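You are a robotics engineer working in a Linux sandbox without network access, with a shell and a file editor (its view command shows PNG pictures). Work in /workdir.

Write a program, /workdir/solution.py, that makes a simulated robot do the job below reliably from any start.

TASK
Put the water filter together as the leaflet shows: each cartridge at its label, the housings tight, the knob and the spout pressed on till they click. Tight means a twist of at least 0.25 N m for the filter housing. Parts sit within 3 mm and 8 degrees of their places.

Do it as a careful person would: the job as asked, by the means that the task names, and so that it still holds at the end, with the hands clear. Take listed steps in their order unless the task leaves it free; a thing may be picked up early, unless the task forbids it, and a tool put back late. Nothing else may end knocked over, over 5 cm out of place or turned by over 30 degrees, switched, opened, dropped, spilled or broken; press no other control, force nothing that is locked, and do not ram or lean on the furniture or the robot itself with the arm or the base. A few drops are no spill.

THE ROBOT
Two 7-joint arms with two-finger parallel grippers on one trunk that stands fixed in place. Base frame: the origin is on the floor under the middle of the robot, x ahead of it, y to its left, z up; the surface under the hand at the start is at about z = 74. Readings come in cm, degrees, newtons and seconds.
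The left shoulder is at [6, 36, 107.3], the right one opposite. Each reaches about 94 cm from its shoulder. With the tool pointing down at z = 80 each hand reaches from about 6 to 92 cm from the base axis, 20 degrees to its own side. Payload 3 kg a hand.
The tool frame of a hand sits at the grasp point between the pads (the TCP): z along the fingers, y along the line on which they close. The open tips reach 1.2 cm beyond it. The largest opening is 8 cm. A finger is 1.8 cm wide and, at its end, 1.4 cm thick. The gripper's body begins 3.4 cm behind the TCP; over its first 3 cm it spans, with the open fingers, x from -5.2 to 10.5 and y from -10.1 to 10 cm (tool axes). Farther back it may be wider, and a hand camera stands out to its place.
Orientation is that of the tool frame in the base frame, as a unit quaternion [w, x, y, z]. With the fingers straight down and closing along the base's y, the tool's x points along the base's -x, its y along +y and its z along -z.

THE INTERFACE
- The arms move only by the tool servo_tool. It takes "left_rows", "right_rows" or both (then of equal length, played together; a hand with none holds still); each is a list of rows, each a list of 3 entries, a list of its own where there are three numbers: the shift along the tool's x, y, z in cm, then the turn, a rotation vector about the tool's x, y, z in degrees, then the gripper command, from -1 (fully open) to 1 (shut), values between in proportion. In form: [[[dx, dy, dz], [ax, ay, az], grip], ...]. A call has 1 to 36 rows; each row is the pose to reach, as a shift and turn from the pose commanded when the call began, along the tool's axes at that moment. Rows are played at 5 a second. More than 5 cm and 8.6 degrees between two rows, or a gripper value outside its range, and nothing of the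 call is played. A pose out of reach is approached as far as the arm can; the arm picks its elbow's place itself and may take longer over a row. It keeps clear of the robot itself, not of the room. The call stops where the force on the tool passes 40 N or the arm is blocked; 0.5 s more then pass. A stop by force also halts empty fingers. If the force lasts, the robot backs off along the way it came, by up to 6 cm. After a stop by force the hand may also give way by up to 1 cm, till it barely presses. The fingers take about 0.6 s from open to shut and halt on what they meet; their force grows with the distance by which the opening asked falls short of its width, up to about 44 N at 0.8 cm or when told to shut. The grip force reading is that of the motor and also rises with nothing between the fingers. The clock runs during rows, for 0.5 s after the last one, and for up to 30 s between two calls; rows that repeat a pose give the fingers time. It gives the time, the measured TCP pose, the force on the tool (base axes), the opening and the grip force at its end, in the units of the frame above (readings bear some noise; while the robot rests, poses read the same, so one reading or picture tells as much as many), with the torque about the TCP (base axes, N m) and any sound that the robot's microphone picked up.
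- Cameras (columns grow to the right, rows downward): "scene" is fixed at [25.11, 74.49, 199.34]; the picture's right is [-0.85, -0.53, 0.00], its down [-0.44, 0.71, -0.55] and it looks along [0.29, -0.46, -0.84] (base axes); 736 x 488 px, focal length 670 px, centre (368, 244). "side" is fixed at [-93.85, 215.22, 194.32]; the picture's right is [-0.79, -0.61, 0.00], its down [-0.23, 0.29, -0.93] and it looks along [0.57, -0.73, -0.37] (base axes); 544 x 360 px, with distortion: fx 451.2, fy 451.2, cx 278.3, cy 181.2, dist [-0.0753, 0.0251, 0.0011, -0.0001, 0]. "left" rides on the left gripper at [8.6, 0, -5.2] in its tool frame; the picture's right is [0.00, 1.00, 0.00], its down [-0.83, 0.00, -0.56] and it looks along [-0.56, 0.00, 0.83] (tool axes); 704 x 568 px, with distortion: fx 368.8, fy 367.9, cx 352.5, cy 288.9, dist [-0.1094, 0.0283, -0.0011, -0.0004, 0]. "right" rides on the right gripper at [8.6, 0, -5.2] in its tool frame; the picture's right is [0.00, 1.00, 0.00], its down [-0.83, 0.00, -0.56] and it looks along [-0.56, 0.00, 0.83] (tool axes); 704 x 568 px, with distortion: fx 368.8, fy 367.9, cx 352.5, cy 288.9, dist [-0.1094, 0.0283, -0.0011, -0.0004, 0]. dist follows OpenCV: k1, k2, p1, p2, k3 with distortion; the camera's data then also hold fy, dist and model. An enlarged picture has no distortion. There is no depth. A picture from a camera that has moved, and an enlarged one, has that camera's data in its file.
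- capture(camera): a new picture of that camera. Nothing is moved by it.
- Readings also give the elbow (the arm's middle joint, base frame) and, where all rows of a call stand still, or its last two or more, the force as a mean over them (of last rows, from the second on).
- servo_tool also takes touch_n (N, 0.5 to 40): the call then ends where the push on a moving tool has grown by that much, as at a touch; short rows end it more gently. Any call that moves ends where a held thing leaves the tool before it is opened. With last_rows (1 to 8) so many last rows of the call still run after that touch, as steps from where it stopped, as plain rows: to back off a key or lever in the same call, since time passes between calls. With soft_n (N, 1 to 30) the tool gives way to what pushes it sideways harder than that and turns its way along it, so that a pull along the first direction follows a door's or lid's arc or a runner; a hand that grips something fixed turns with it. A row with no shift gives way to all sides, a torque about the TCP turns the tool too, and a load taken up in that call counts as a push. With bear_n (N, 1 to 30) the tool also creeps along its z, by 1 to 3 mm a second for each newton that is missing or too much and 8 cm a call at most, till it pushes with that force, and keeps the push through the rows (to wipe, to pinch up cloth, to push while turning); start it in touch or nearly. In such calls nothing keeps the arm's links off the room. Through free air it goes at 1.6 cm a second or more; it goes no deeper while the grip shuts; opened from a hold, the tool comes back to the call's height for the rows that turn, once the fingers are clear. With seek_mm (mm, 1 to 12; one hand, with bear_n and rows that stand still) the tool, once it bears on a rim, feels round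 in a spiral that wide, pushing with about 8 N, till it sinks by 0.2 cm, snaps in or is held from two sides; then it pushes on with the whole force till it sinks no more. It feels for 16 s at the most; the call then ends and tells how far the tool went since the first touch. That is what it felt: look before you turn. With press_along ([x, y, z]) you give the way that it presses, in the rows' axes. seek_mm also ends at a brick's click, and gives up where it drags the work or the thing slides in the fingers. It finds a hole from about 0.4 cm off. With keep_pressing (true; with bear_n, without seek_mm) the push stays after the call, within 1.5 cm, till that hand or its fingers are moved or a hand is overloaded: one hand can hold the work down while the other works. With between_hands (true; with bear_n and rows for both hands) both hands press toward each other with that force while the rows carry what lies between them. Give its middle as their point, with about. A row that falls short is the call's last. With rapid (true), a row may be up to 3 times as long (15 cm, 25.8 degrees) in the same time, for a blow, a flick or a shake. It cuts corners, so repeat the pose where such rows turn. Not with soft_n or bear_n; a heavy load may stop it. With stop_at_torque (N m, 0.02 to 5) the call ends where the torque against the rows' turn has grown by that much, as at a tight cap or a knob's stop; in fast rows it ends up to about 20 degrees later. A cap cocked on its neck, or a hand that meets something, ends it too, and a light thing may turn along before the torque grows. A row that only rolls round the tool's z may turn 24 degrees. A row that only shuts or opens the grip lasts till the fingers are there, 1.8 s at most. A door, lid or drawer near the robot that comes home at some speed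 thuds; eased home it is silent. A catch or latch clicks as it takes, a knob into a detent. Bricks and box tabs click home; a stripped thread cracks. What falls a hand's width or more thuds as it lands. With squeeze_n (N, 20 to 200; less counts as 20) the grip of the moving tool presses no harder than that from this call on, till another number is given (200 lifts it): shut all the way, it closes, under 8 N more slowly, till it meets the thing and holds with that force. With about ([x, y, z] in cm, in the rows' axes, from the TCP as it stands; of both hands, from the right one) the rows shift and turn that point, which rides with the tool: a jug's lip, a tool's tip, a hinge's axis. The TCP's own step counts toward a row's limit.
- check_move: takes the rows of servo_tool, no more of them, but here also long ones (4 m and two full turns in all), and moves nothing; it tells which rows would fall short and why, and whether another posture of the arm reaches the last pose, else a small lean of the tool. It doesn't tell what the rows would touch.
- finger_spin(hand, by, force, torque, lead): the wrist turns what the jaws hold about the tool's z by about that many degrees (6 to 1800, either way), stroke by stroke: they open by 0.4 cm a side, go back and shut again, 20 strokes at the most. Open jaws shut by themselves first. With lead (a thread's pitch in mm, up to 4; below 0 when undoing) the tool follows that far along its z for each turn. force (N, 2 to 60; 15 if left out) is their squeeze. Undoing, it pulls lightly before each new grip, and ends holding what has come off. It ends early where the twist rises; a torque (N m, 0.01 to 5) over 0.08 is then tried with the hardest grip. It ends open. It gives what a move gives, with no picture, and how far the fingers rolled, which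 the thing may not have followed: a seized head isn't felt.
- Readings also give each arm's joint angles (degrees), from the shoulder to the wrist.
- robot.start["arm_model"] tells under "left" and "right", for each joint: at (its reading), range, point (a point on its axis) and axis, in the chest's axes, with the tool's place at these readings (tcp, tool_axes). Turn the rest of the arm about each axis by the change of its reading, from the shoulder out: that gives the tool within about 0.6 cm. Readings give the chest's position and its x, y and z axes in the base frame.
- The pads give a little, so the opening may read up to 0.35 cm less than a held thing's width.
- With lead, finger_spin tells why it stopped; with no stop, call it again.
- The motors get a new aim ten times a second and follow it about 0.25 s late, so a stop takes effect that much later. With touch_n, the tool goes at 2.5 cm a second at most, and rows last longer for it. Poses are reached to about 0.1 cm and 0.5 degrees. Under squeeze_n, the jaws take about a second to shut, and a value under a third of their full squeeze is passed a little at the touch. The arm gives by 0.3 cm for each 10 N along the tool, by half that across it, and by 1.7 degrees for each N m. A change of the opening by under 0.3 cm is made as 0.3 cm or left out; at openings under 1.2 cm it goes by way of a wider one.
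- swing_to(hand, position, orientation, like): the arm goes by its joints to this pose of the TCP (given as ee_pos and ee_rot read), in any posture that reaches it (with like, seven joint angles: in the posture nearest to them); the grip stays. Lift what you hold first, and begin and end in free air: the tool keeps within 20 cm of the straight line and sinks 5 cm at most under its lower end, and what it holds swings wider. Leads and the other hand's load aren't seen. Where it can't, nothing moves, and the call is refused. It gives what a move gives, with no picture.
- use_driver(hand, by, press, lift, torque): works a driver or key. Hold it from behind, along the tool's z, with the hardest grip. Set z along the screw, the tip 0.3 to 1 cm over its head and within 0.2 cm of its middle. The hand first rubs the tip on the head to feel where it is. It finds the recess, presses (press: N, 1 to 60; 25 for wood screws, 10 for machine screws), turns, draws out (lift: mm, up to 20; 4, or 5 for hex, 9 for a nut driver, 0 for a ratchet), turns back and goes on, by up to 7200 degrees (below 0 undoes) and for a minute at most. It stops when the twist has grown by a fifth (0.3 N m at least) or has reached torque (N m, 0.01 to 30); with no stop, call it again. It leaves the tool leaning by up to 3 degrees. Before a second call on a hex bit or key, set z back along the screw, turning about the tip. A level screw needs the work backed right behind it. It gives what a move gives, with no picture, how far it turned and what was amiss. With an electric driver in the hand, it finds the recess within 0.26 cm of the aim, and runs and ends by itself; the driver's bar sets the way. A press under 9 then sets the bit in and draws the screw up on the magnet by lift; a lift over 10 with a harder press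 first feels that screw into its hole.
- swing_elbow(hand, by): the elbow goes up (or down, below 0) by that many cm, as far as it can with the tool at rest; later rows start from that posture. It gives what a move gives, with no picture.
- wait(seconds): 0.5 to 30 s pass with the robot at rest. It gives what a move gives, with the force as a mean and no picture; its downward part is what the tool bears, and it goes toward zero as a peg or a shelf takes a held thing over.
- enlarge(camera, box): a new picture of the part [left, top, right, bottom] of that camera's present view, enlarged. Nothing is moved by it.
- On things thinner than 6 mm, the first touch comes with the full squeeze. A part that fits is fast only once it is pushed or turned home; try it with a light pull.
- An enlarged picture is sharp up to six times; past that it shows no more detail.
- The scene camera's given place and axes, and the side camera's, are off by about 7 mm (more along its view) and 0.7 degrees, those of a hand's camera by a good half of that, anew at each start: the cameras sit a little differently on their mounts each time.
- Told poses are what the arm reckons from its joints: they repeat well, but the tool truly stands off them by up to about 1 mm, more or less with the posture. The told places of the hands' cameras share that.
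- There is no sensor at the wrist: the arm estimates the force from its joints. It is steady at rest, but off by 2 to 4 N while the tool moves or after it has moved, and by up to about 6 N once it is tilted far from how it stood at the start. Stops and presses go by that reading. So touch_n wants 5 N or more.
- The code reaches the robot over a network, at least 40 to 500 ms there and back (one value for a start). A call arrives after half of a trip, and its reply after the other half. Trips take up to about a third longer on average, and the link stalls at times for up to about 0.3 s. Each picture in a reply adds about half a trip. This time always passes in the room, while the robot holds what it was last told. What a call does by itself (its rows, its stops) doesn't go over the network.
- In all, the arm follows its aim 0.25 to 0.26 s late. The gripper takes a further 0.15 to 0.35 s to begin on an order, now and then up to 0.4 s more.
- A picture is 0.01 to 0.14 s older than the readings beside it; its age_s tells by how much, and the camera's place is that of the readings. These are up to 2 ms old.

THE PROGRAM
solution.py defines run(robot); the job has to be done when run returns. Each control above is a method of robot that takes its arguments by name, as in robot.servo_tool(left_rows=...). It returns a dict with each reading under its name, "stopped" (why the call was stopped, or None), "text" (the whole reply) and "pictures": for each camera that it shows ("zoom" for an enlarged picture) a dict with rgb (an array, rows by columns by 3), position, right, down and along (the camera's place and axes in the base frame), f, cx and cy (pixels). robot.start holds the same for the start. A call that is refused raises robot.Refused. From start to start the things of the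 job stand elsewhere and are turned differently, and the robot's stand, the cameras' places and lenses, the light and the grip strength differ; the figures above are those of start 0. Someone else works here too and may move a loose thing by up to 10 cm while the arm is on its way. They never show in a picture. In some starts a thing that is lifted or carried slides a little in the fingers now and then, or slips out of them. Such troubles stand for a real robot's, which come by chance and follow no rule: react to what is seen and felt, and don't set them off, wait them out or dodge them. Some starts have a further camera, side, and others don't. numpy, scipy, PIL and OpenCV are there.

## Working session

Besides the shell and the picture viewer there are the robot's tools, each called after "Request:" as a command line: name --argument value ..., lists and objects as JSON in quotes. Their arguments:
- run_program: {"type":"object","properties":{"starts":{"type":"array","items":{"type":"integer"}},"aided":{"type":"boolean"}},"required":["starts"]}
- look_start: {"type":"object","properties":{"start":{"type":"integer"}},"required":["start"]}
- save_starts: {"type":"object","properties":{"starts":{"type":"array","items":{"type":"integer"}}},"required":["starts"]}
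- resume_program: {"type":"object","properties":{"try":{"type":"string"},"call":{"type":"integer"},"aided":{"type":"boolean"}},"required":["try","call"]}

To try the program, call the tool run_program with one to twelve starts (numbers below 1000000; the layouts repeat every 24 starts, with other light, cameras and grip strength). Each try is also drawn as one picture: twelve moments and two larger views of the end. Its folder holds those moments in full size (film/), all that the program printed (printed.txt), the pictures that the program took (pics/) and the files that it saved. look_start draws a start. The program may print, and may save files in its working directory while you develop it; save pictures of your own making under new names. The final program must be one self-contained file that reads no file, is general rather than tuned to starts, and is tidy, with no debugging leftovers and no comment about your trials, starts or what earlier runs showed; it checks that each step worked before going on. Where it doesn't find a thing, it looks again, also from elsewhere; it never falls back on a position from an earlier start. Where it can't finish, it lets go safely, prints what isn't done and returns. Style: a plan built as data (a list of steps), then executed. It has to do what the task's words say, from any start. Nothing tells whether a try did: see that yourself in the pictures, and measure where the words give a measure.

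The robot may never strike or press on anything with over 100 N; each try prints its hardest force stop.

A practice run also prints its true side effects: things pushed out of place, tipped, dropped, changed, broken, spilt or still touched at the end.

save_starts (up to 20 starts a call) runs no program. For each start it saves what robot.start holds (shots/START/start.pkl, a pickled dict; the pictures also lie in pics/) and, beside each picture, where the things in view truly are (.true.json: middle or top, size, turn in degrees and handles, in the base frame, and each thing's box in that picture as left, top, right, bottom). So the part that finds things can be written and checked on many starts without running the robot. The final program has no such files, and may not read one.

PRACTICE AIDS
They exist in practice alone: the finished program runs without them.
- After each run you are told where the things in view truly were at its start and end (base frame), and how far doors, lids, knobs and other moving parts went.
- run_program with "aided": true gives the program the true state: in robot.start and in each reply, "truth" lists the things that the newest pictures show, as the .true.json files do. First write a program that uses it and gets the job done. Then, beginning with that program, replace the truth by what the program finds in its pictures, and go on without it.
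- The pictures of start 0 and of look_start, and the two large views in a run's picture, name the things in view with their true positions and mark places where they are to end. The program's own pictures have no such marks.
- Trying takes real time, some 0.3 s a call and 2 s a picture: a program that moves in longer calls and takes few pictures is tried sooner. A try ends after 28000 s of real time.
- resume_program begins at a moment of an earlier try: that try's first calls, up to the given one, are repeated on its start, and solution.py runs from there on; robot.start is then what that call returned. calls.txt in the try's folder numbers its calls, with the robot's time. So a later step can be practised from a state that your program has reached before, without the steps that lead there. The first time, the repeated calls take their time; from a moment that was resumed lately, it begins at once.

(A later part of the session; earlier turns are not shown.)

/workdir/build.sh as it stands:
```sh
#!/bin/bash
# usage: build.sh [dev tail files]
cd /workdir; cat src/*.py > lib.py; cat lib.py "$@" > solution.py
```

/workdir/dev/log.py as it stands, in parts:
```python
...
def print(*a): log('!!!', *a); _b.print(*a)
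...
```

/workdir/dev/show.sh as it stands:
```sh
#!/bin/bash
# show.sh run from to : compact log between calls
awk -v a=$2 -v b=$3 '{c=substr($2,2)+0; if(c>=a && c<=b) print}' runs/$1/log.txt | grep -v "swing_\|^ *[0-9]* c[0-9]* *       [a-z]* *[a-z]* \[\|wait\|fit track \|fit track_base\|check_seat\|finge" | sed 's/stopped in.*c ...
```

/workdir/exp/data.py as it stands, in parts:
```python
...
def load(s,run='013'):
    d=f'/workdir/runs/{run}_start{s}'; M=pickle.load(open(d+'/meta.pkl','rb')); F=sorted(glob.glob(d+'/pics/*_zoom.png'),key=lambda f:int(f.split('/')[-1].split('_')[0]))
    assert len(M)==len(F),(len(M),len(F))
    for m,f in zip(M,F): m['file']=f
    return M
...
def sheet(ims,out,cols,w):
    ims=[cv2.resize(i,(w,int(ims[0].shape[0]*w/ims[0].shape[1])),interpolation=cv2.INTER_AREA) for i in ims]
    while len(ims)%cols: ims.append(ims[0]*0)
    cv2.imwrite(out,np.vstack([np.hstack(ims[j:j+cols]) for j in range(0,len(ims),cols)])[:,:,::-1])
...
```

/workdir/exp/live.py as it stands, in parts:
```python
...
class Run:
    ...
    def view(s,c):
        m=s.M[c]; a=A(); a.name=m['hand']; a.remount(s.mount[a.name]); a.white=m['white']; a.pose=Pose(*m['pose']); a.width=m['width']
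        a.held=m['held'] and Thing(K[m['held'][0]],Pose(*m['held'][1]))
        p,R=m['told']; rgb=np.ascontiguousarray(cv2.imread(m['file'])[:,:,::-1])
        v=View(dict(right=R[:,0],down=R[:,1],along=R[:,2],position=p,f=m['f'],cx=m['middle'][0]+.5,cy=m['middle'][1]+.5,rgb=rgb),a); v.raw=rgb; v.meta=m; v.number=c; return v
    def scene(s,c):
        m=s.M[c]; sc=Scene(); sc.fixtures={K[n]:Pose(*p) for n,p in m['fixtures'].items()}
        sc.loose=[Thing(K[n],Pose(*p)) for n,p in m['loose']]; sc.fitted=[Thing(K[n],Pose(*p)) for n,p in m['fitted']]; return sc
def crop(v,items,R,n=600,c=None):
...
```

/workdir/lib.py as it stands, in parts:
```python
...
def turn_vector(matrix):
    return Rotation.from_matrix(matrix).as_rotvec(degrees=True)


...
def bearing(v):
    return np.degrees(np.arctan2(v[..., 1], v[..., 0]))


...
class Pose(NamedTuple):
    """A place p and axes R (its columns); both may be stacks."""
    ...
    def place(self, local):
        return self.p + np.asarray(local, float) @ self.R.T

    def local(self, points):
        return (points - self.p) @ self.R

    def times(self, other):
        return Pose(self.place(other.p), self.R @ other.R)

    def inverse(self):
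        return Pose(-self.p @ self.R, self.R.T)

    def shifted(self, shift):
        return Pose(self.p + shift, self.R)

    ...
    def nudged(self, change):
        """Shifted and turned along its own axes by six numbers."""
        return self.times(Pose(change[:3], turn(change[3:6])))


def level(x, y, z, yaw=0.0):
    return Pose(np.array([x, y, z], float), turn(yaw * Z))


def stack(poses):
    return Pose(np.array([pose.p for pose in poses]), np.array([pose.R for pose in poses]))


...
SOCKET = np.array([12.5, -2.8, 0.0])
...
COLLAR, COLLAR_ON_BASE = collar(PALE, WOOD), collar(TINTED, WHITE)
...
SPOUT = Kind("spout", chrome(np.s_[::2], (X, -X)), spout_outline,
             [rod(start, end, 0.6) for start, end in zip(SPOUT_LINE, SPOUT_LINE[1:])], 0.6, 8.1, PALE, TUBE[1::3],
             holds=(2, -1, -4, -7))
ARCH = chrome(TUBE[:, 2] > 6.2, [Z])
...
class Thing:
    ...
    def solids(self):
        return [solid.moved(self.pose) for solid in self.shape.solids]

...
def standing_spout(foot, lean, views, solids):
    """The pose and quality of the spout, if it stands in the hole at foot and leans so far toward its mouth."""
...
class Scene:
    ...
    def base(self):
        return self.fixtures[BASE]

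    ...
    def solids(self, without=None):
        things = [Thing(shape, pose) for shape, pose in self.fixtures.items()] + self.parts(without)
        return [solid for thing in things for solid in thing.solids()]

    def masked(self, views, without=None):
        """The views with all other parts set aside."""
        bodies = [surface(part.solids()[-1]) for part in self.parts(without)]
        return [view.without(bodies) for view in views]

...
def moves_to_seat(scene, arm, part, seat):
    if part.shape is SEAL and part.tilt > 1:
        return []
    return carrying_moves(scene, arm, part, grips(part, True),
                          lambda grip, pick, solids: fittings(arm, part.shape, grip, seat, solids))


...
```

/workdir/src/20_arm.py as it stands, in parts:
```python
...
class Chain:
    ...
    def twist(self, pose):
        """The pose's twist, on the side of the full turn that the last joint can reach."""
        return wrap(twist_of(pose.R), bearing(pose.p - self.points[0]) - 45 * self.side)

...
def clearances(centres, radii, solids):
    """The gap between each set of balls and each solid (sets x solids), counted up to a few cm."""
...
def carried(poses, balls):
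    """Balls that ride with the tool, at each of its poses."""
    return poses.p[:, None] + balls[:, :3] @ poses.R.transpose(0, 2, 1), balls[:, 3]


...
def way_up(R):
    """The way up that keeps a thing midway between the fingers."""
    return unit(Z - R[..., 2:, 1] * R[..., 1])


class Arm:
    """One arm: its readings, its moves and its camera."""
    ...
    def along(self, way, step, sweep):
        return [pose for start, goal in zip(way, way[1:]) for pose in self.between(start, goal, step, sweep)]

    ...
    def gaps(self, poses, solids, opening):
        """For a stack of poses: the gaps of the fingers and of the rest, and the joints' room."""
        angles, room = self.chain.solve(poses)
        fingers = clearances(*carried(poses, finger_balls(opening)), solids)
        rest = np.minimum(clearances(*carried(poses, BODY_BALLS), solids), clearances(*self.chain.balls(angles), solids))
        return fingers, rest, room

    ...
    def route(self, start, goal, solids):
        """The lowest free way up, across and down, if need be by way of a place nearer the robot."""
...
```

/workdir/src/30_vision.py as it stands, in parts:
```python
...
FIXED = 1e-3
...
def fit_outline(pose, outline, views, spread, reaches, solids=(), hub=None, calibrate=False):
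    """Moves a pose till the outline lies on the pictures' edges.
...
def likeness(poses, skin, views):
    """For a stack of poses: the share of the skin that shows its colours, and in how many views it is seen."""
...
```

View /workdir/v/a.png

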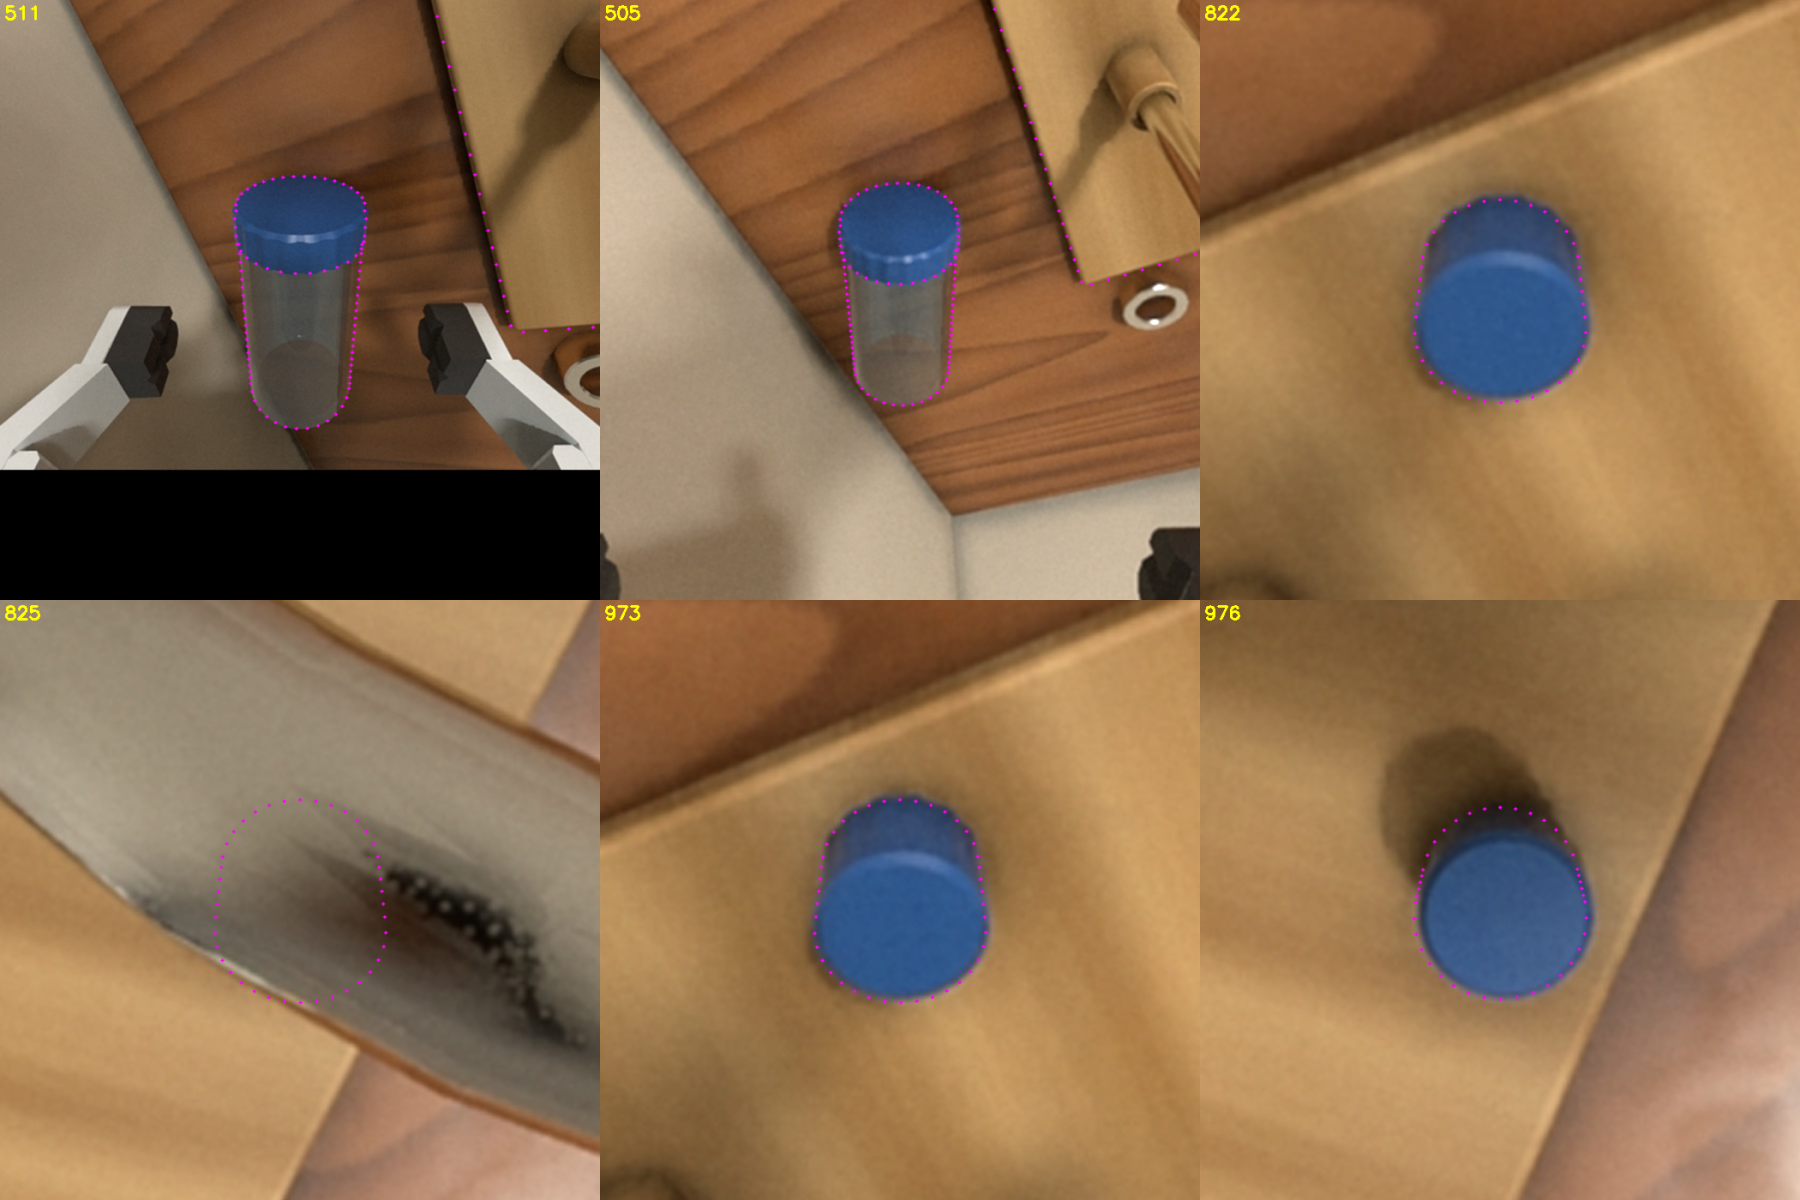

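```bash
cd /workdir && grep -n "!!!\|travel failed\|check_move" runs/031_start76/log.txt | cut -c1-420; echo; dev/show.sh 031_start83 885 1130 200 | grep -v "parts (" | head -70
```

```text
69:  290 c171       check_move 5 [ -4. -47.  -0. 158.  -0.  69.  -4.] right hand would fall short: row 4, 5 (row 4: the arm would meet the other arm; short by 3.8 cm and 1.0 degrees; another posture of the arm reaches the last pose)
70:  290 c171    travel failed: the right hand has no free way to [47. 30. 86.]
72:  304 c179  !!! seal round neck 2: the seal is not where it was
277: 1141 c616  !!! housing tight on neck 2: the housing slipped out of the fingers
364: 1654 c823    travel failed: the right hand has no free way to [ 52. -39.  82.]
365: 1654 c823  !!! collar over the socket: the right hand has no free way to [ 52. -39.  82.]
383: 1752 c888    travel failed: the right hand was stopped on its way: stopped in row 16 (right hand): the held thing left the tool; the commanded pose is now the measured one
384: 1752 c888  !!! collar over the socket: the right hand was stopped on its way: stopped in row 16 (right hand): the held thing left the tool; the commanded pose is now the measured one
420: 1918 c992    travel failed: the right hand has no free way to [ 64. -14.  95.]
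421: 1918 c992  !!! spout clicked into the socket: the right hand has no free way to [ 64. -14.  95.]
439: 2031 c1059   travel failed: the right hand has no free way to [ 64. -13.  94.]
440: 2031 c1059 !!! spout clicked into the socket: the right hand has no free way to [ 64. -13.  94.]

 2076 c887 r {'squeeze_n': 40} [ 64.51 -40.4 88.86] F [1.2, 0.0, 0.5] w 1.17 gf 25.1 
 2086 c892 see_held spout [892] share 0.30 moved [ 0.04 -0.06 -0.01] [ 0.57 0.46 -0. ] TRUE d [-0.12 -0.09 -1.92] tilt 2 yaw -86.0 est tilt 0.8 yaw -85.7
 2095 c897 r {'touch_n': 6} [ 66.35 -13.41 93.1 ] F [0.1, 0.6, 0.2] w 1.12 gf 24.8 TOUCH
 2100 c899 r {'touch_n': 6} [ 66.7 -13.45 93.14] F [0.9, 0.6, -0.6] w 1.12 gf 25.1 TOUCH
 2104 c901 r {'touch_n': 6} [ 66.46 -13.09 93.13] F [0.7, -0.4, 1.4] w 1.12 gf 25.3 TOUCH
 2109 c903 r {'touch_n': 6} [ 66.13 -13.11 93.09] F [1.4, 1.2, 0.5] w 1.12 gf 25.3 TOUCH
 2114 c905 r {'touch_n': 6} [ 66. -13.41 93.1 ] F [1.1, 0.6, 1.4] w 1.12 gf 24.9 TOUCH
 2118 c907 r {'touch_n': 6} [ 66.07 -13.7 93.09] F [0.1, 0.7, 0.7] w 1.12 gf 25.5 TOUCH
 2122 c909 r {'touch_n': 6} [ 66.53 -13.7 95.13] F [0.0, 1.2, 0.6] w 1.12 gf 25.3 TOUCH
 2127 c911 r {'touch_n': 6} [ 67.03 -13.48 95.14] F [1.5, 1.1, 0.4] w 1.12 gf 25.2 TOUCH
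 2131 c913 r {'touch_n': 6} [ 66.93 -13.01 95.16] F [0.2, 0.8, 0.4] w 1.12 gf 24.8 TOUCH
 2136 c915 r {'touch_n': 6} [ 66.54 -12.76 95.17] F [1.0, -0.5, -0.2] w 1.12 gf 25.0 TOUCH
 2139 c917 r {'touch_n': 6} [ 66.17 -12.78 96.52] F [1.2, 0.7, 1.0] w 0.0 gf 19.8 stopped in row 3 (right hand): the held thing left the tool; the commanded pose is now the
 2141 c918 r {} [ 66.16 -12.78 96.55] F [1.1, 0.7, 1.0] w 2.29 gf 0.0 heard: thud
 2213 c961 standing_spout 0 [925, 928, 931] q 0.59 yaw -18.4 TRUE d [-20.36 11.49 -8.67] tilt 90 yaw 147.0
 2213 c961 standing_spout 3 [925, 928, 931] q 0.85 yaw 141.7 TRUE d [-25.84 -21.7 -10.82] tilt 90 yaw 147.0
 2213 c961 move stand t left spout [ 40.77 -29.98 74.99] cost 4.3 pick[tw 51 lean 47] put[tw 7 lean 40] [ 65.94 -13.83 89. ] 2.5s
 2272 c979 standing_spout 0 [968, 979] q 0.19 yaw -156.0 TRUE d [-20.17 4.93 -8.7 ] tilt 90 yaw 147.0
 2272 c979 standing_spout 3 [968, 979] q 0.12 yaw 0.0 TRUE d [-23.34 -14.58 -10.8 ] tilt 90 yaw 147.0
 2272 c979 track spout [ 40.93 -30. 74.69] tilt 90 TRUE d [ 2.67 -2.3 -0.09] tilt 90 yaw 147.0 1.9s
 2272 c979 move stand t left spout [ 40.93 -30. 74.69] cost 5.9 pick[tw 50 lean 40] put[tw -4 lean 50] [ 65.9 -13.62 88.68] 3.1s
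 2289 c984 fit confirm spout [984] share 0.45 moved [-0.07 0.13 -0. ] [0. 0. 0.] at [ 40.86 -29.88 74.69] TRUE d [-0.03 -0.13 -0.05] tilt 90 yaw 147.0 yaw 158.1
 2293 c985 l {'touch_n': 9} [ 42.65 -27.67 77.21] F [-2.1, 0.0, -1.0] w 2.63 gf 0.0 
 2295 c986 l {'touch_n': 7} [ 42.65 -27.68 75.68] F [-1.1, -0.2, -1.2] w 2.63 gf 0.1 
 2298 c988 l {'squeeze_n': 40} [ 42.68 -27.67 75.6 ] F [-2.3, 0.3, -0.3] w 1.12 gf 25.0 
 2317 c999 see_held spout [999] share 0.59 moved [-0.07 -0.07 0.04] [ 1.53 -1.24 -0. ] TRUE d [ 0.29 0.1 -0.15] tilt 2 yaw -1.0 est tilt 1.6 yaw -4.8
 2322 c1001 l {'touch_n': 6} [ 66.03 -13.64 88.7 ] F [0.4, -0.5, -0.4] w 1.12 gf 24.8 TOUCH
 2328 c1004 move fit t right spout [ 66.98 -13.74 85.85] cost 5.2 pick[tw -94 lean 10] put[tw 183 lean 10] [ 66.48 -13.73 91.46] 0.2s
 2352 c1017 standing_spout 0 [1013, 1017] q 0.46 yaw 108.0 TRUE d [-2.19 21.78 2.19] tilt 4 yaw -7.0
 2352 c1017 standing_spout 3 [1013, 1017] q 1.00 yaw -10.2 TRUE d [0.2 0.21 0.12] tilt 4 yaw -7.0
 2352 c1017 !!! spout clicked into the socket: the spout is not where it was
 2421 c1058 standing_spout 0 [1023, 1026, 1029] q 0.59 yaw 1.2 TRUE d [ 1.25 26.41 2.21] tilt 4 yaw -7.0
 2421 c1058 standing_spout 3 [1023, 1026, 1029] q 1.40 yaw -12.4 TRUE d [0.23 0.09 0.14] tilt 4 yaw -7.0
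 2421 c1058 spout [ 66.94 -14.09 85.58] tilt 4 TRUE d [-0.54 -3.41 -0.08] tilt 4 yaw -7.0
 2421 c1058 move fit t right spout [ 66.94 -14.09 85.58] cost 5.9 pick[tw -102 lean 13] put[tw 183 lean 10] [ 66.4 -13.59 91.3 ] 0.1s
 2451 c1064 standing_spout 0 [1061, 1064] q 0.45 yaw 107.5 TRUE d [-2.17 21.8 2.19] tilt 4 yaw -7.0
 2451 c1064 standing_spout 3 [1061, 1064] q 1.04 yaw -13.5 TRUE d [ 0.48 -0.04 0.1 ] tilt 4 yaw -7.0
 2451 c1064 !!! spout clicked into the socket: the spout is not where it was
 2521 c1105 standing_spout 0 [1070, 1073, 1076] q 0.59 yaw 2.3 TRUE d [ 1.17 26.44 2.21] tilt 4 yaw -7.0
 2521 c1105 standing_spout 3 [1070, 1073, 1076] q 1.39 yaw -12.3 TRUE d [0.22 0.1 0.15] tilt 4 yaw -7.0
 2521 c1105 spout [ 66.95 -14.09 85.58] tilt 4 TRUE d [-0.55 -3.41 -0.08] tilt 4 yaw -7.0
 2521 c1105 move fit t right spout [ 66.95 -14.09 85.58] cost 5.8 pick[tw -102 lean 13] put[tw 183 lean 9] [ 66.41 -13.57 91.3 ] 0.1s
 2548 c1111 standing_spout 0 [1108, 1111] q 0.46 yaw 108.1 TRUE d [-2.17 21.77 2.19] tilt 4 yaw -7.0
 2548 c1111 standing_spout 3 [1108, 1111] q 1.02 yaw 153.1 TRUE d [-2.38 -7.56 0.12] tilt 4 yaw -7.0
 2548 c1111 !!! spout clicked into the socket: the spout is not where it was
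```

```bash
cd /workdir && export OMP_NUM_THREADS=1 OPENBLAS_NUM_THREADS=1 && cat > exp/t41.py <<'E'
import sys; sys.path.insert(0,'/workdir/exp')
from live import *
r=Run('031_start83'); ims=[]
for cs in ((1013,1017),(1061,1064),(1108,1111)):
    sc=r.scene(cs[1]); vs=[r.view(c) for c in cs]; part=[p for p in sc.loose if p.shape is SPOUT][0]
    vm=sc.masked(vs,part); pose,q=standing_spout(sc.base.place(SOCKET),3,vm,sc.solids(part))
    print(cs,q,[ (fit_outline(pose,SPOUT.outline,[v],[FIXED]*6,(0.15,),sc.solids(part))[1], likeness(stack([pose]),ARCH,[v])[0]) for v in vm], sc.base.p, r.M[cs[1]]['truth']['filter base'][0]['centre'],r.M[cs[1]]['truth']['filter base'][0]['yaw'],bearing(sc.base.R[:,0]))
    for v,w in zip(vs,vm):
        v.raw=(v.raw*np.where(w.open[...,None]>0,1,.6)).astype('u1'); ims.append(crop(v,[(SPOUT,pose)],13,700))
sheet(ims,'v/a.png',3,600)
E
python exp/t41.py
```

```text
(1013, 1017) 1.0022110361494527 [(np.float64(0.20034769481137435), array([0.72])), (np.float64(0.1758117299749808), array([0.49]))] [68.98 -0.9  77.5 ] [68.9, -0.9, 77.1] -86.0 -86.25616691285126
(1061, 1064) 1.0449296274550082 [(np.float64(0.22088949626835672), array([0.54])), (np.float64(0.4440932018539157), array([0.53]))] [68.85 -0.9  77.5 ] [68.9, -0.9, 77.1] -86.0 -86.35817532566755
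(1108, 1111) 1.0235801694555373 [(np.float64(0.07136854687852033), array([0.69])), (np.float64(0.34782608695652173), array([0.29]))] [68.85 -0.89 77.5 ] [68.9, -0.9, 77.1] -86.0 -86.32649630294478
```

View /workdir/v/a.png

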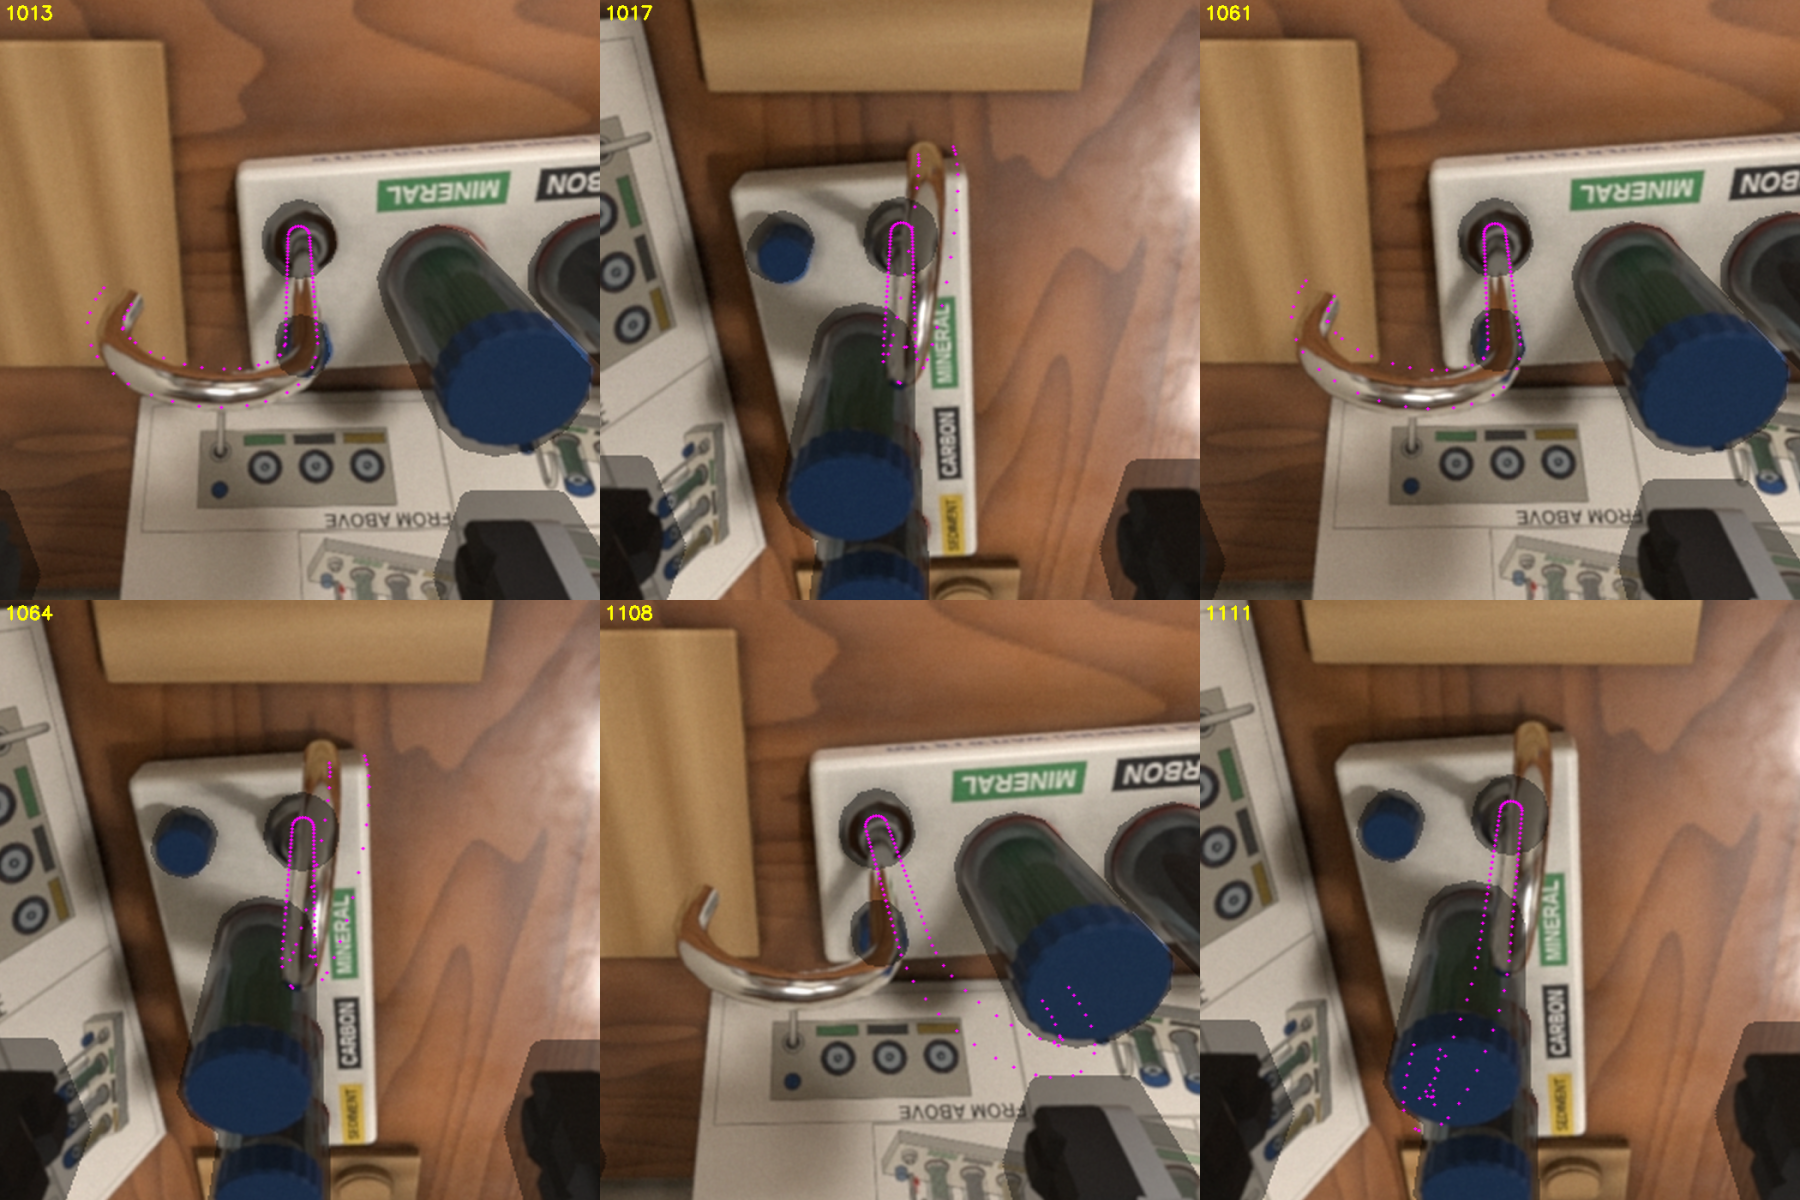

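```bash
cd /workdir && export OMP_NUM_THREADS=1 OPENBLAS_NUM_THREADS=1 && cat > exp/t42.py <<'E'
import sys; sys.path.insert(0,'/workdir/exp')
from live import *
r=Run('031_start83'); ims=[]
print(r.M[1064]['truth']['swivel spout'])
for cs in ((1013,1017),(1061,1064),(1108,1111),(1013,1017,1061,1064,1108,1111)):
    sc=r.scene(cs[1]); vs=[r.view(c) for c in cs]; part=[p for p in sc.loose if p.shape is SPOUT][0]
    for vm,lab in ((sc.masked(vs,part),'masked'),(vs,'plain')):
        foot=sc.base.place(SOCKET); res=[]
        for yaw,lx,ly in product((-20,-8,4),(-3,0,3,6),(-3,0,3)):
            hub=level(*foot,yaw)
            pose,share=fit_outline(hub.nudged(np.r_[0,0,0,lx,ly,0]).times(level(*SPOUT.half*Z)),SPOUT.outline,vm,(0.15,0.15,0.2,3,3,8),(0.6,0.5,0.4,0.3,0.2,0.15),sc.solids(part),hub)
            res.append((share,pose))
        share,pose=max(res,key=lambda x:x[0]); yaw=bearing(pose.R[:,0]); h=level(*foot,yaw)
        print(cs,lab,'%.2f'%share,'yaw %.1f'%yaw,'lean',turn_vector(h.R.T@pose.R),'foot',h.local(pose.place(-8.1*Z)),pose.place((0,-3.6,0)))
    if len(cs)==2:
        for v in vs: ims.append(crop(v,[(SPOUT,pose)],13,700))
sheet(ims,'v/a.png',3,600)
E
python exp/t42.py
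```

```text
[{'name': 'swivel spout', 'centre': [66.4, -17.5, 85.5], 'size': [1.2, 8.4, 16.2], 'yaw': -7.0, 'tilt': 4, 'foot_top_z': [77.2, 93.9]}]
(1013, 1017) masked 0.46 yaw -7.0 lean [ 2.14 -0.56  0.01] foot [ 0.    0.08 -0.05] [ 66.4  -17.48  85.41]
(1013, 1017) plain 0.47 yaw -6.9 lean [ 2.66 -0.65  0.02] foot [ 0.02  0.15 -0.03] [ 66.41 -17.49  85.39]
(1061, 1064) masked 0.57 yaw -7.1 lean [ 2.6   0.04 -0.  ] foot [-0.02  0.07 -0.03] [ 66.35 -17.42  85.4 ]
(1061, 1064) plain 0.54 yaw -6.8 lean [ 3.1  -0.23  0.01] foot [ 0.01  0.12 -0.05] [ 66.36 -17.44  85.34]
(1108, 1111) masked 0.54 yaw -6.7 lean [ 2.49  0.   -0.  ] foot [-0.07 -0.   -0.05] [ 66.33 -17.46  85.39]
(1108, 1111) plain 0.54 yaw -6.4 lean [ 2.86  0.03 -0.  ] foot [-0.1   0.05 -0.04] [ 66.32 -17.46  85.37]
(1013, 1017, 1061, 1064, 1108, 1111) masked 0.51 yaw -6.6 lean [ 2.47 -0.76  0.02] foot [-0.   -0.25 -0.29] [ 66.35 -17.86  85.15]
(1013, 1017, 1061, 1064, 1108, 1111) plain 0.53 yaw -6.5 lean [ 2.97 -0.05  0.  ] foot [-0.17  0.22 -0.04] [ 66.33 -17.46  85.37]
```

View /workdir/v/a.png

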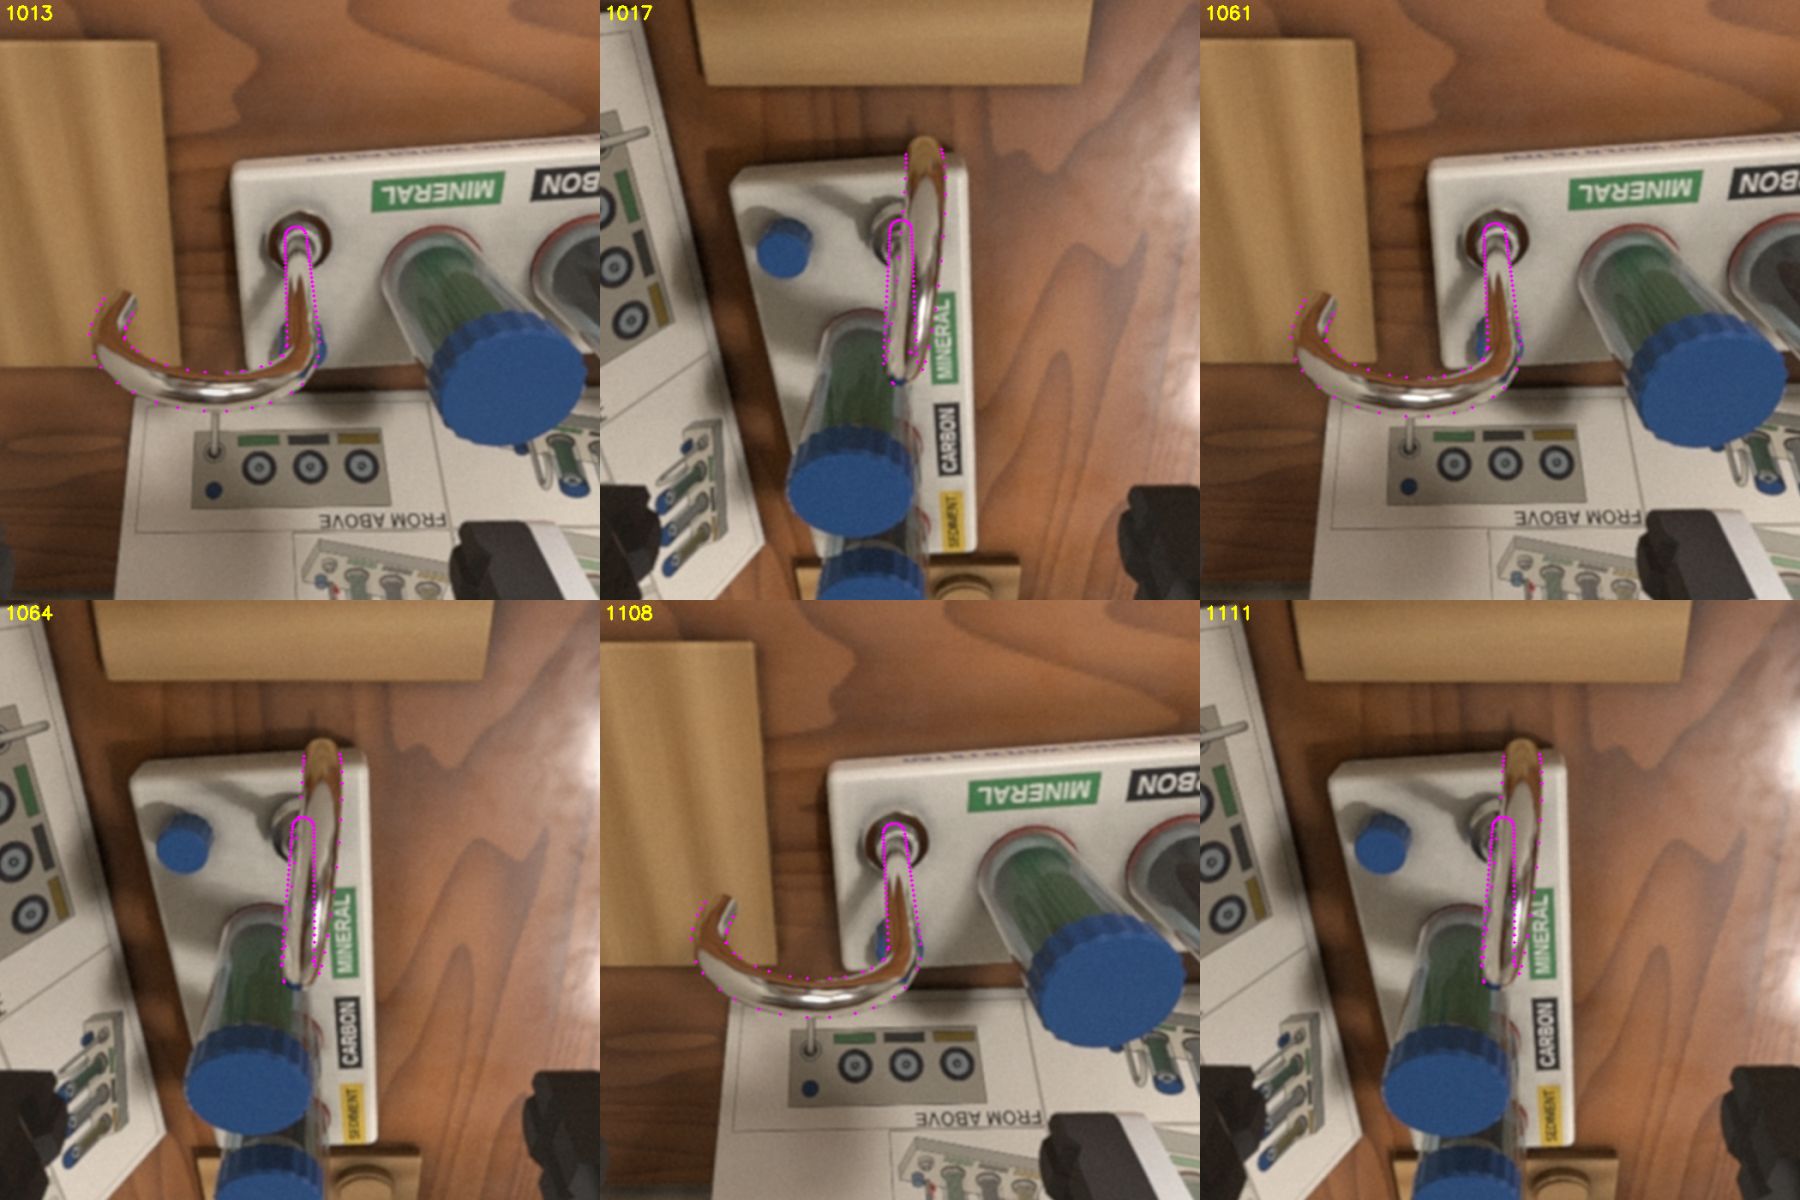

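```bash
cd /workdir && export OMP_NUM_THREADS=1 OPENBLAS_NUM_THREADS=1 && cat exp/t28.py | head -40; grep -c "standing_spout 3" runs/03[01]*/log.txt | grep -v ":0"; dev/show.sh 031_start76 975 993 220;  dev/show.sh 031_start76 815 824 220
```

```text
from live import *
import re,time
for s in range(24,36):
    if s%2!=int(sys.argv[1]): continue
    R=Run(f'028_start{s}'); L=open(R.d+'/log.txt').read(); C=sorted(R.M)
    sets=[]
    m=list(re.finditer(r'fit judged_spout spout \[(\d+), (\d+), \d+\] share',L))
    for x in m[:1]+m[1:][-1:]:
        k=C.index(int(x[1])); cs=C[k:k+12]; sets.append(('survey',cs,cs[-1]))
    for x in list(re.finditer(r'fit judged_spout spout \[(\d+), (\d+)\] share',L))[:1]: sets.append(('close',[int(x[1]),int(x[2])],int(x[2])))
    for x in re.finditer(r'fit check_seat spout \[(\d+), (\d+)\] share',L): sets.append(('seat',[int(x[1]),int(x[2])],int(x[2])))
    for x in re.finditer(r'fit confirm spout \[(\d+)\] share',L): sets.append(('confirm',[int(x[1])],int(x[1]))); break
    for tag,cs,c in sets:
        vs=[R.view(c) for c in cs]; cc=C[min(C.index(c)+(13 if tag=='survey' and cs[0]<10 else 0),len(C)-1)]; sc=R.scene(cc); t=R.M[c]['truth']['swivel spout'][0]
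        sc.loose=[p for p in sc.loose if p.shape is not SPOUT]; sc.fitted=[p for p in sc.fitted if p.shape is not SPOUT]
        mv=sc.masked(vs); out=[]
        t0=time.time()
        for foot,lean in ((sc.fixtures[SPOUT_BOARD].place(HOLDER),.7), (sc.base.place(SOCKET),3.3)):
            p,q=standing_spout(foot,lean,mv,sc.solids()); lk=likeness(stack([p]),ARCH,mv)[0][0]
            e=np.array(t['centre'])-p.place((0,-3.6,0))
            out.append('q %.2f lk %.2f %s'%(q,lk,'err %s yaw %.1f'%(e,wrap(t['yaw']-bearing(p.R[:,0]))) if length(e)<3 else '--'))
        print(s,'%-7s'%tag,cs[0],' | '.join(out),"%.0fs"%(time.time()-t0),flush=True)
runs/031_start73/log.txt:1
runs/031_start80/log.txt:2
runs/031_start81/log.txt:1
runs/031_start83/log.txt:15
 1893 c982 standing_spout 0 [979, 982] q 1.55 yaw -87.7 TRUE d [ 0.14 0.08 -0.03] tilt 1 yaw -88.0
 1893 c982 track spout [ 65.95 -39.94 83.3 ] tilt 1 TRUE d [-3.45 -0.06 -0.1 ] tilt 1 yaw -88.0 1.1s
 1893 c982 move fit t right spout [ 65.95 -39.94 83.3 ] cost 5.6 pick[tw 182 lean 8] put[tw 181 lean 10] [ 63.56 -13.7 91.12] 0.1s
 1910 c988 r {'touch_n': 9} [ 65.35 -40.02 90.36] F [0.8, -0.1, 1.5] w 2.59 gf 0.0 
 1912 c989 r {'touch_n': 7} [ 65.43 -39.96 88.9 ] F [-0.7, -0.1, 0.6] w 2.59 gf 0.0 
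 1914 c990 r {'squeeze_n': 40} [ 65.44 -39.97 88.91] F [-0.1, -0.5, 0.8] w 1.15 gf 44.3 
 1918 c992 travel failed: the right hand has no free way to [ 64. -14. 95.]
 1918 c992 !!! spout clicked into the socket: the right hand has no free way to [ 64. -14. 95.]
 1644 c817 ===== collar over the socket real 4182 cpu 237
 1644 c817 move fit t right collar [ 52.41 -39.23 74.7 ] cost 5.0 pick[tw 104 lean 30] put[tw -58 lean 30] [ 63.91 -13.75 79.2 ] 0.5s
 1654 c823 track collar [ 52.49 -39.31 74.7 ] tilt 0 TRUE d [ 0.01 0.01 -0. ] tilt 0 yaw 9.0 0.3s
 1654 c823 move fit t right collar [ 52.49 -39.31 74.7 ] cost 5.1 pick[tw 105 lean 30] put[tw -58 lean 30] [ 63.91 -13.75 79.2 ] 0.5s
 1654 c823 travel failed: the right hand has no free way to [ 52. -39. 82.]
 1654 c823 !!! collar over the socket: the right hand has no free way to [ 52. -39. 82.]
```

```bash
cd /workdir && export OMP_NUM_THREADS=1 OPENBLAS_NUM_THREADS=1 && sed -n 1,25p exp/t10.py; ls shots | head -30 | tr '\n' ' '; python - <<'E'
import pickle,numpy as np
M={m['call']:m for m in pickle.load(open('/workdir/runs/031_start76/meta.pkl','rb'))}
print([c for c in M if 975<c<1130])
for c in (823,987): print(c,M[c]['pose'],M[c]['width'])
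E
dev/show.sh 031_start76 1100 1200 200 | head -20
```

```text
from t7 import *
import time
class FR: pass
def show(m,how):
    f=lambda p:'tw %4d lean %2d'%(m.arm.chain.twist(p),angle_between(p.R[:,2],-Z))
    part=m.put.times(m.pick.inverse()).times(m.part.pose)
    return '%s %s %s %s cost %.1f pick[%s] put[%s] at %s tilt %d'%(how.__name__[-7:],m.arm.name,m.part.shape.name[:7],m.part.pose.p.round(),m.cost,f(m.pick),f(m.put),part.p.round(),angle_between(part.R[:,2],Z))
def simulate(sc,arms,out=print):
    steps=[st._replace(kind=st.kind or CARTRIDGES[np.argmin(length(np.array(NECKS)-st.seat))]) for st in PLAN]; ok=True
    for group in (steps[:3],steps[3:6],steps[6:9],steps[9:10],steps[10:11],steps[11:]):
        group=list(group); n=0
        while group:
            t=time.time(); n+=1; M=[]
            for how in (moves_to_seat,moves_to_table,hopping_moves,rolling_moves):
                for st in group:
                    seat=sc.base.times(level(*st.seat+st.rest*Z))
                    M=sorted([m for a in arms for p in sc.loose if p.shape is st.kind for m in (how(sc,a,p,seat) if how is moves_to_seat else how(sc,a,p))],key=lambda m:m.cost)
                    if M or (how is not moves_to_seat and st.kind not in CARTRIDGES): break
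                if M: break
            if not M or n>16:
                out('  NONE',[st.name for st in group],[p.pose.p.round() for p in sc.loose if p.shape in [st.kind for st in group]]); ok=False
                for st in group: sc.loose.remove([p for p in sc.loose if p.shape is st.kind][0]); sc.fitted.append(Thing(st.kind,level(*st.seat)))
                break
            m=M[0]; out('  %.1fs'%(time.time()-t),show(m,how)); part=m.part
            if how is moves_to_seat: sc.loose.remove(part); sc.fitted.append(Thing(st.kind,level(*st.seat))); group=[g for g in group if g is not st]
0 1 10 11 2 3 4 5 6 7 8 9 [979, 982, 987, 1004, 1007, 1010, 1013, 1016, 1019, 1025, 1028, 1031, 1034, 1037, 1040, 1043, 1046, 1051, 1082, 1085, 1088, 1091, 1094, 1097, 1103, 1106, 1109, 1112, 1115, 1118, 1121, 1124, 1129]
823 (array([ 52.45, -44.64,  86.09]), array([[ 5.49853262e-03, -9.99983001e-01, -1.93983511e-03],
       [-9.82296505e-01, -5.76451002e-03,  1.87244084e-01],
       [-1.87252084e-01,  8.75925546e-04, -9.82311504e-01]])) 7.99
987 (array([ 65.44, -40.03,  94.92]), array([[ 0.9871159 ,  0.03818051, -0.15538483],
       [ 0.0375568 , -0.99927033, -0.00694882],
       [-0.15553676,  0.00102353, -0.98782957]])) 2.59
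 2119 c1118 standing_spout 0 [1082, 1085, 1088] q 1.52 yaw -87.8 TRUE d [ 0.25 -0.06 -0.05] tilt 1 yaw -86.0
 2119 c1118 parts (5 s cpu, total 304)
 2119 c1118 spout [ 65.64 -40.1 83.3 ] tilt 1 TRUE d [-3.34 -0.2 -0.1 ] tilt 1 yaw -86.0
 2119 c1118 move fit t right spout [ 65.64 -40.1 83.3 ] cost 16.4 pick[tw 182 lean 19] put[tw 181 lean 20] [ 63.57 -13.72 91.3 ] 0.2s
 2138 c1124 standing_spout 0 [1121, 1124] q 1.51 yaw -87.1 TRUE d [ 0.12 -0.01 -0.03] tilt 1 yaw -86.0
 2138 c1124 track spout [ 65.77 -40.11 83.3 ] tilt 1 TRUE d [-3.47 -0.19 -0.1 ] tilt 1 yaw -86.0 1.3s
 2138 c1124 move fit t right spout [ 65.77 -40.11 83.3 ] cost 16.6 pick[tw 183 lean 18] put[tw 181 lean 20] [ 63.57 -13.72 91.3 ] 0.2s
 2155 c1130 r {'touch_n': 9} [ 65.22 -40.3 90.37] F [0.1, 0.1, 0.2] w 2.54 gf 0.1 
 2157 c1131 r {'touch_n': 7} [ 65.23 -40.2 88.87] F [-0.7, -1.4, 0.1] w 2.54 gf 0.2 
 2158 c1132 r {'squeeze_n': 40} [ 65.23 -40.2 88.87] F [-0.6, -1.7, 0.0] w 1.15 gf 43.8 
 2166 c1137 see_held spout [1137] share 0.66 moved [-0.04 0.01 0.02] [-0.34 -0.36 -0. ] TRUE d [ 0.08 -0.07 -0.03] tilt 0 yaw -88.0 est tilt 0.4 yaw -88.8
 2173 c1141 r {'touch_n': 6} [ 63.53 -13.87 91.33] F [-0.8, -0.1, -0.4] w 1.15 gf 44.1 TOUCH
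 2177 c1142 r {'bear_n': 25, 'press_along': [0.33, 0.01, 0.94]} [ 63.57 -13.87 91.21] F [-7.3, -2.5, 24.2] w 1.15 gf 43.9 heard: snap
 2200 c1154 END real 5166 cpu 309
```

```bash
cd /workdir && export OMP_NUM_THREADS=1 OPENBLAS_NUM_THREADS=1 && ./build.sh dev/log.py >/dev/null; cat > exp/t43.py <<'E'
import sys; sys.path.insert(0,'/workdir/exp')
from live import *
class Rb: start=pickle.load(open('/workdir/shots/4/start.pkl','rb'))
r=Run('031_start76'); arm=Arm(Rb,'right')
def dbg(start,goal,solids):
    def slack(poses):
        poses=stack(poses); fingers,rest,room=arm.gaps(poses,solids,max(arm.width,arm.opening))
        load=clearances(*carried(poses,arm.held.balls),solids) if arm.held else fingers
        return np.c_[fingers.min(1),fingers.argmin(1),load.min(1),load.argmin(1),rest.min(1),rest.argmin(1),room]
    print(slack([start,goal]))
    for rise in (0,3,10,19):
        floor=min(start.p[2],goal.p[2]); over=[Pose(np.append(p.p[:2],max(p.p[2],floor+rise)),p.R) for p in (start,goal)]
        for leg in ([start,over[0]],over,[over[1],goal]):
            s=slack(arm.along(leg,2,8)); print(rise,s[:,0].min().round(2),s[:,2].min().round(2),s[:,4].min().round(2),s[s[:,4].argmin(),5],s[:,6].min().round())
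    print(arm.route(start,goal,solids) is not None)
sc=r.scene(823); part=[p for p in sc.loose if p.shape is COLLAR][0]; part.pose=level(52.49,-39.31,74.7)
m=min(moves_to_seat(sc,arm,part,sc.base.times(level(*SOCKET+.8*Z))),key=lambda m:m.cost); print(arm.chain.twist(m.pick))
arm.opening=m.opening; dbg(Pose(*r.M[823]['pose']),m.pick.shifted(6*way_up(m.pick.R)),sc.solids())
sc=r.scene(987); part=[p for p in sc.loose if p.shape is SPOUT][0]
m=min(moves_to_seat(sc,arm,part,sc.base.times(level(*SOCKET+8.2*Z))),key=lambda m:m.cost); print(arm.chain.twist(m.pick),m.cost)
arm.held=Thing(SPOUT,m.pick.inverse().times(part.pose)); sc.loose.remove(part); arm.opening=0; arm.reply=dict(Rb.start,right_gripper_width=1.15)
dbg(m.pick.shifted(4.5*Z),m.put.shifted(3.6*Z),sc.solids())
E
python exp/t43.py
```

```text
105.0
[[ 2.83 43.    2.83 43.    2.16 40.   26.86]
 [ 2.42 43.    2.42 43.    1.5  43.   25.33]]
0 2.83 2.83 2.16 40.0 27.0
0 -0.64 -0.64 -2.2 40.0 13.0
0 2.42 2.42 1.5 43.0 25.0
3 2.83 2.83 2.16 40.0 27.0
3 -0.65 -0.65 -1.51 40.0 15.0
3 1.66 1.66 1.5 42.0 25.0
10 2.78 2.78 2.47 39.0 29.0
10 1.27 1.27 3.45 39.0 24.0
10 0.34 0.34 1.5 43.0 25.0
19 2.78 2.78 2.47 39.0 29.0
19 5.0 5.0 5.0 0.0 31.0
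19 0.34 0.34 1.5 43.0 25.0
False
182.28524841606512 5.644423743037989
[[ 5.    0.    0.99 23.    5.    0.   23.48]
 [ 5.    0.    1.48  2.    5.    0.   46.29]]
0 5.0 0.99 5.0 0.0 23.0
0 5.0 1.1 5.0 0.0 25.0
0 5.0 1.3 5.0 0.0 46.0
3 5.0 2.49 5.0 0.0 23.0
3 5.0 2.95 5.0 0.0 25.0
3 5.0 1.3 5.0 0.0 46.0
10 5.0 2.99 5.0 0.0 23.0
10 5.0 4.6 5.0 0.0 25.0
10 5.0 1.3 5.0 0.0 46.0
19 5.0 2.89 5.0 0.0 23.0
19 5.0 5.0 5.0 0.0 25.0
19 5.0 1.3 5.0 0.0 46.0
True
```

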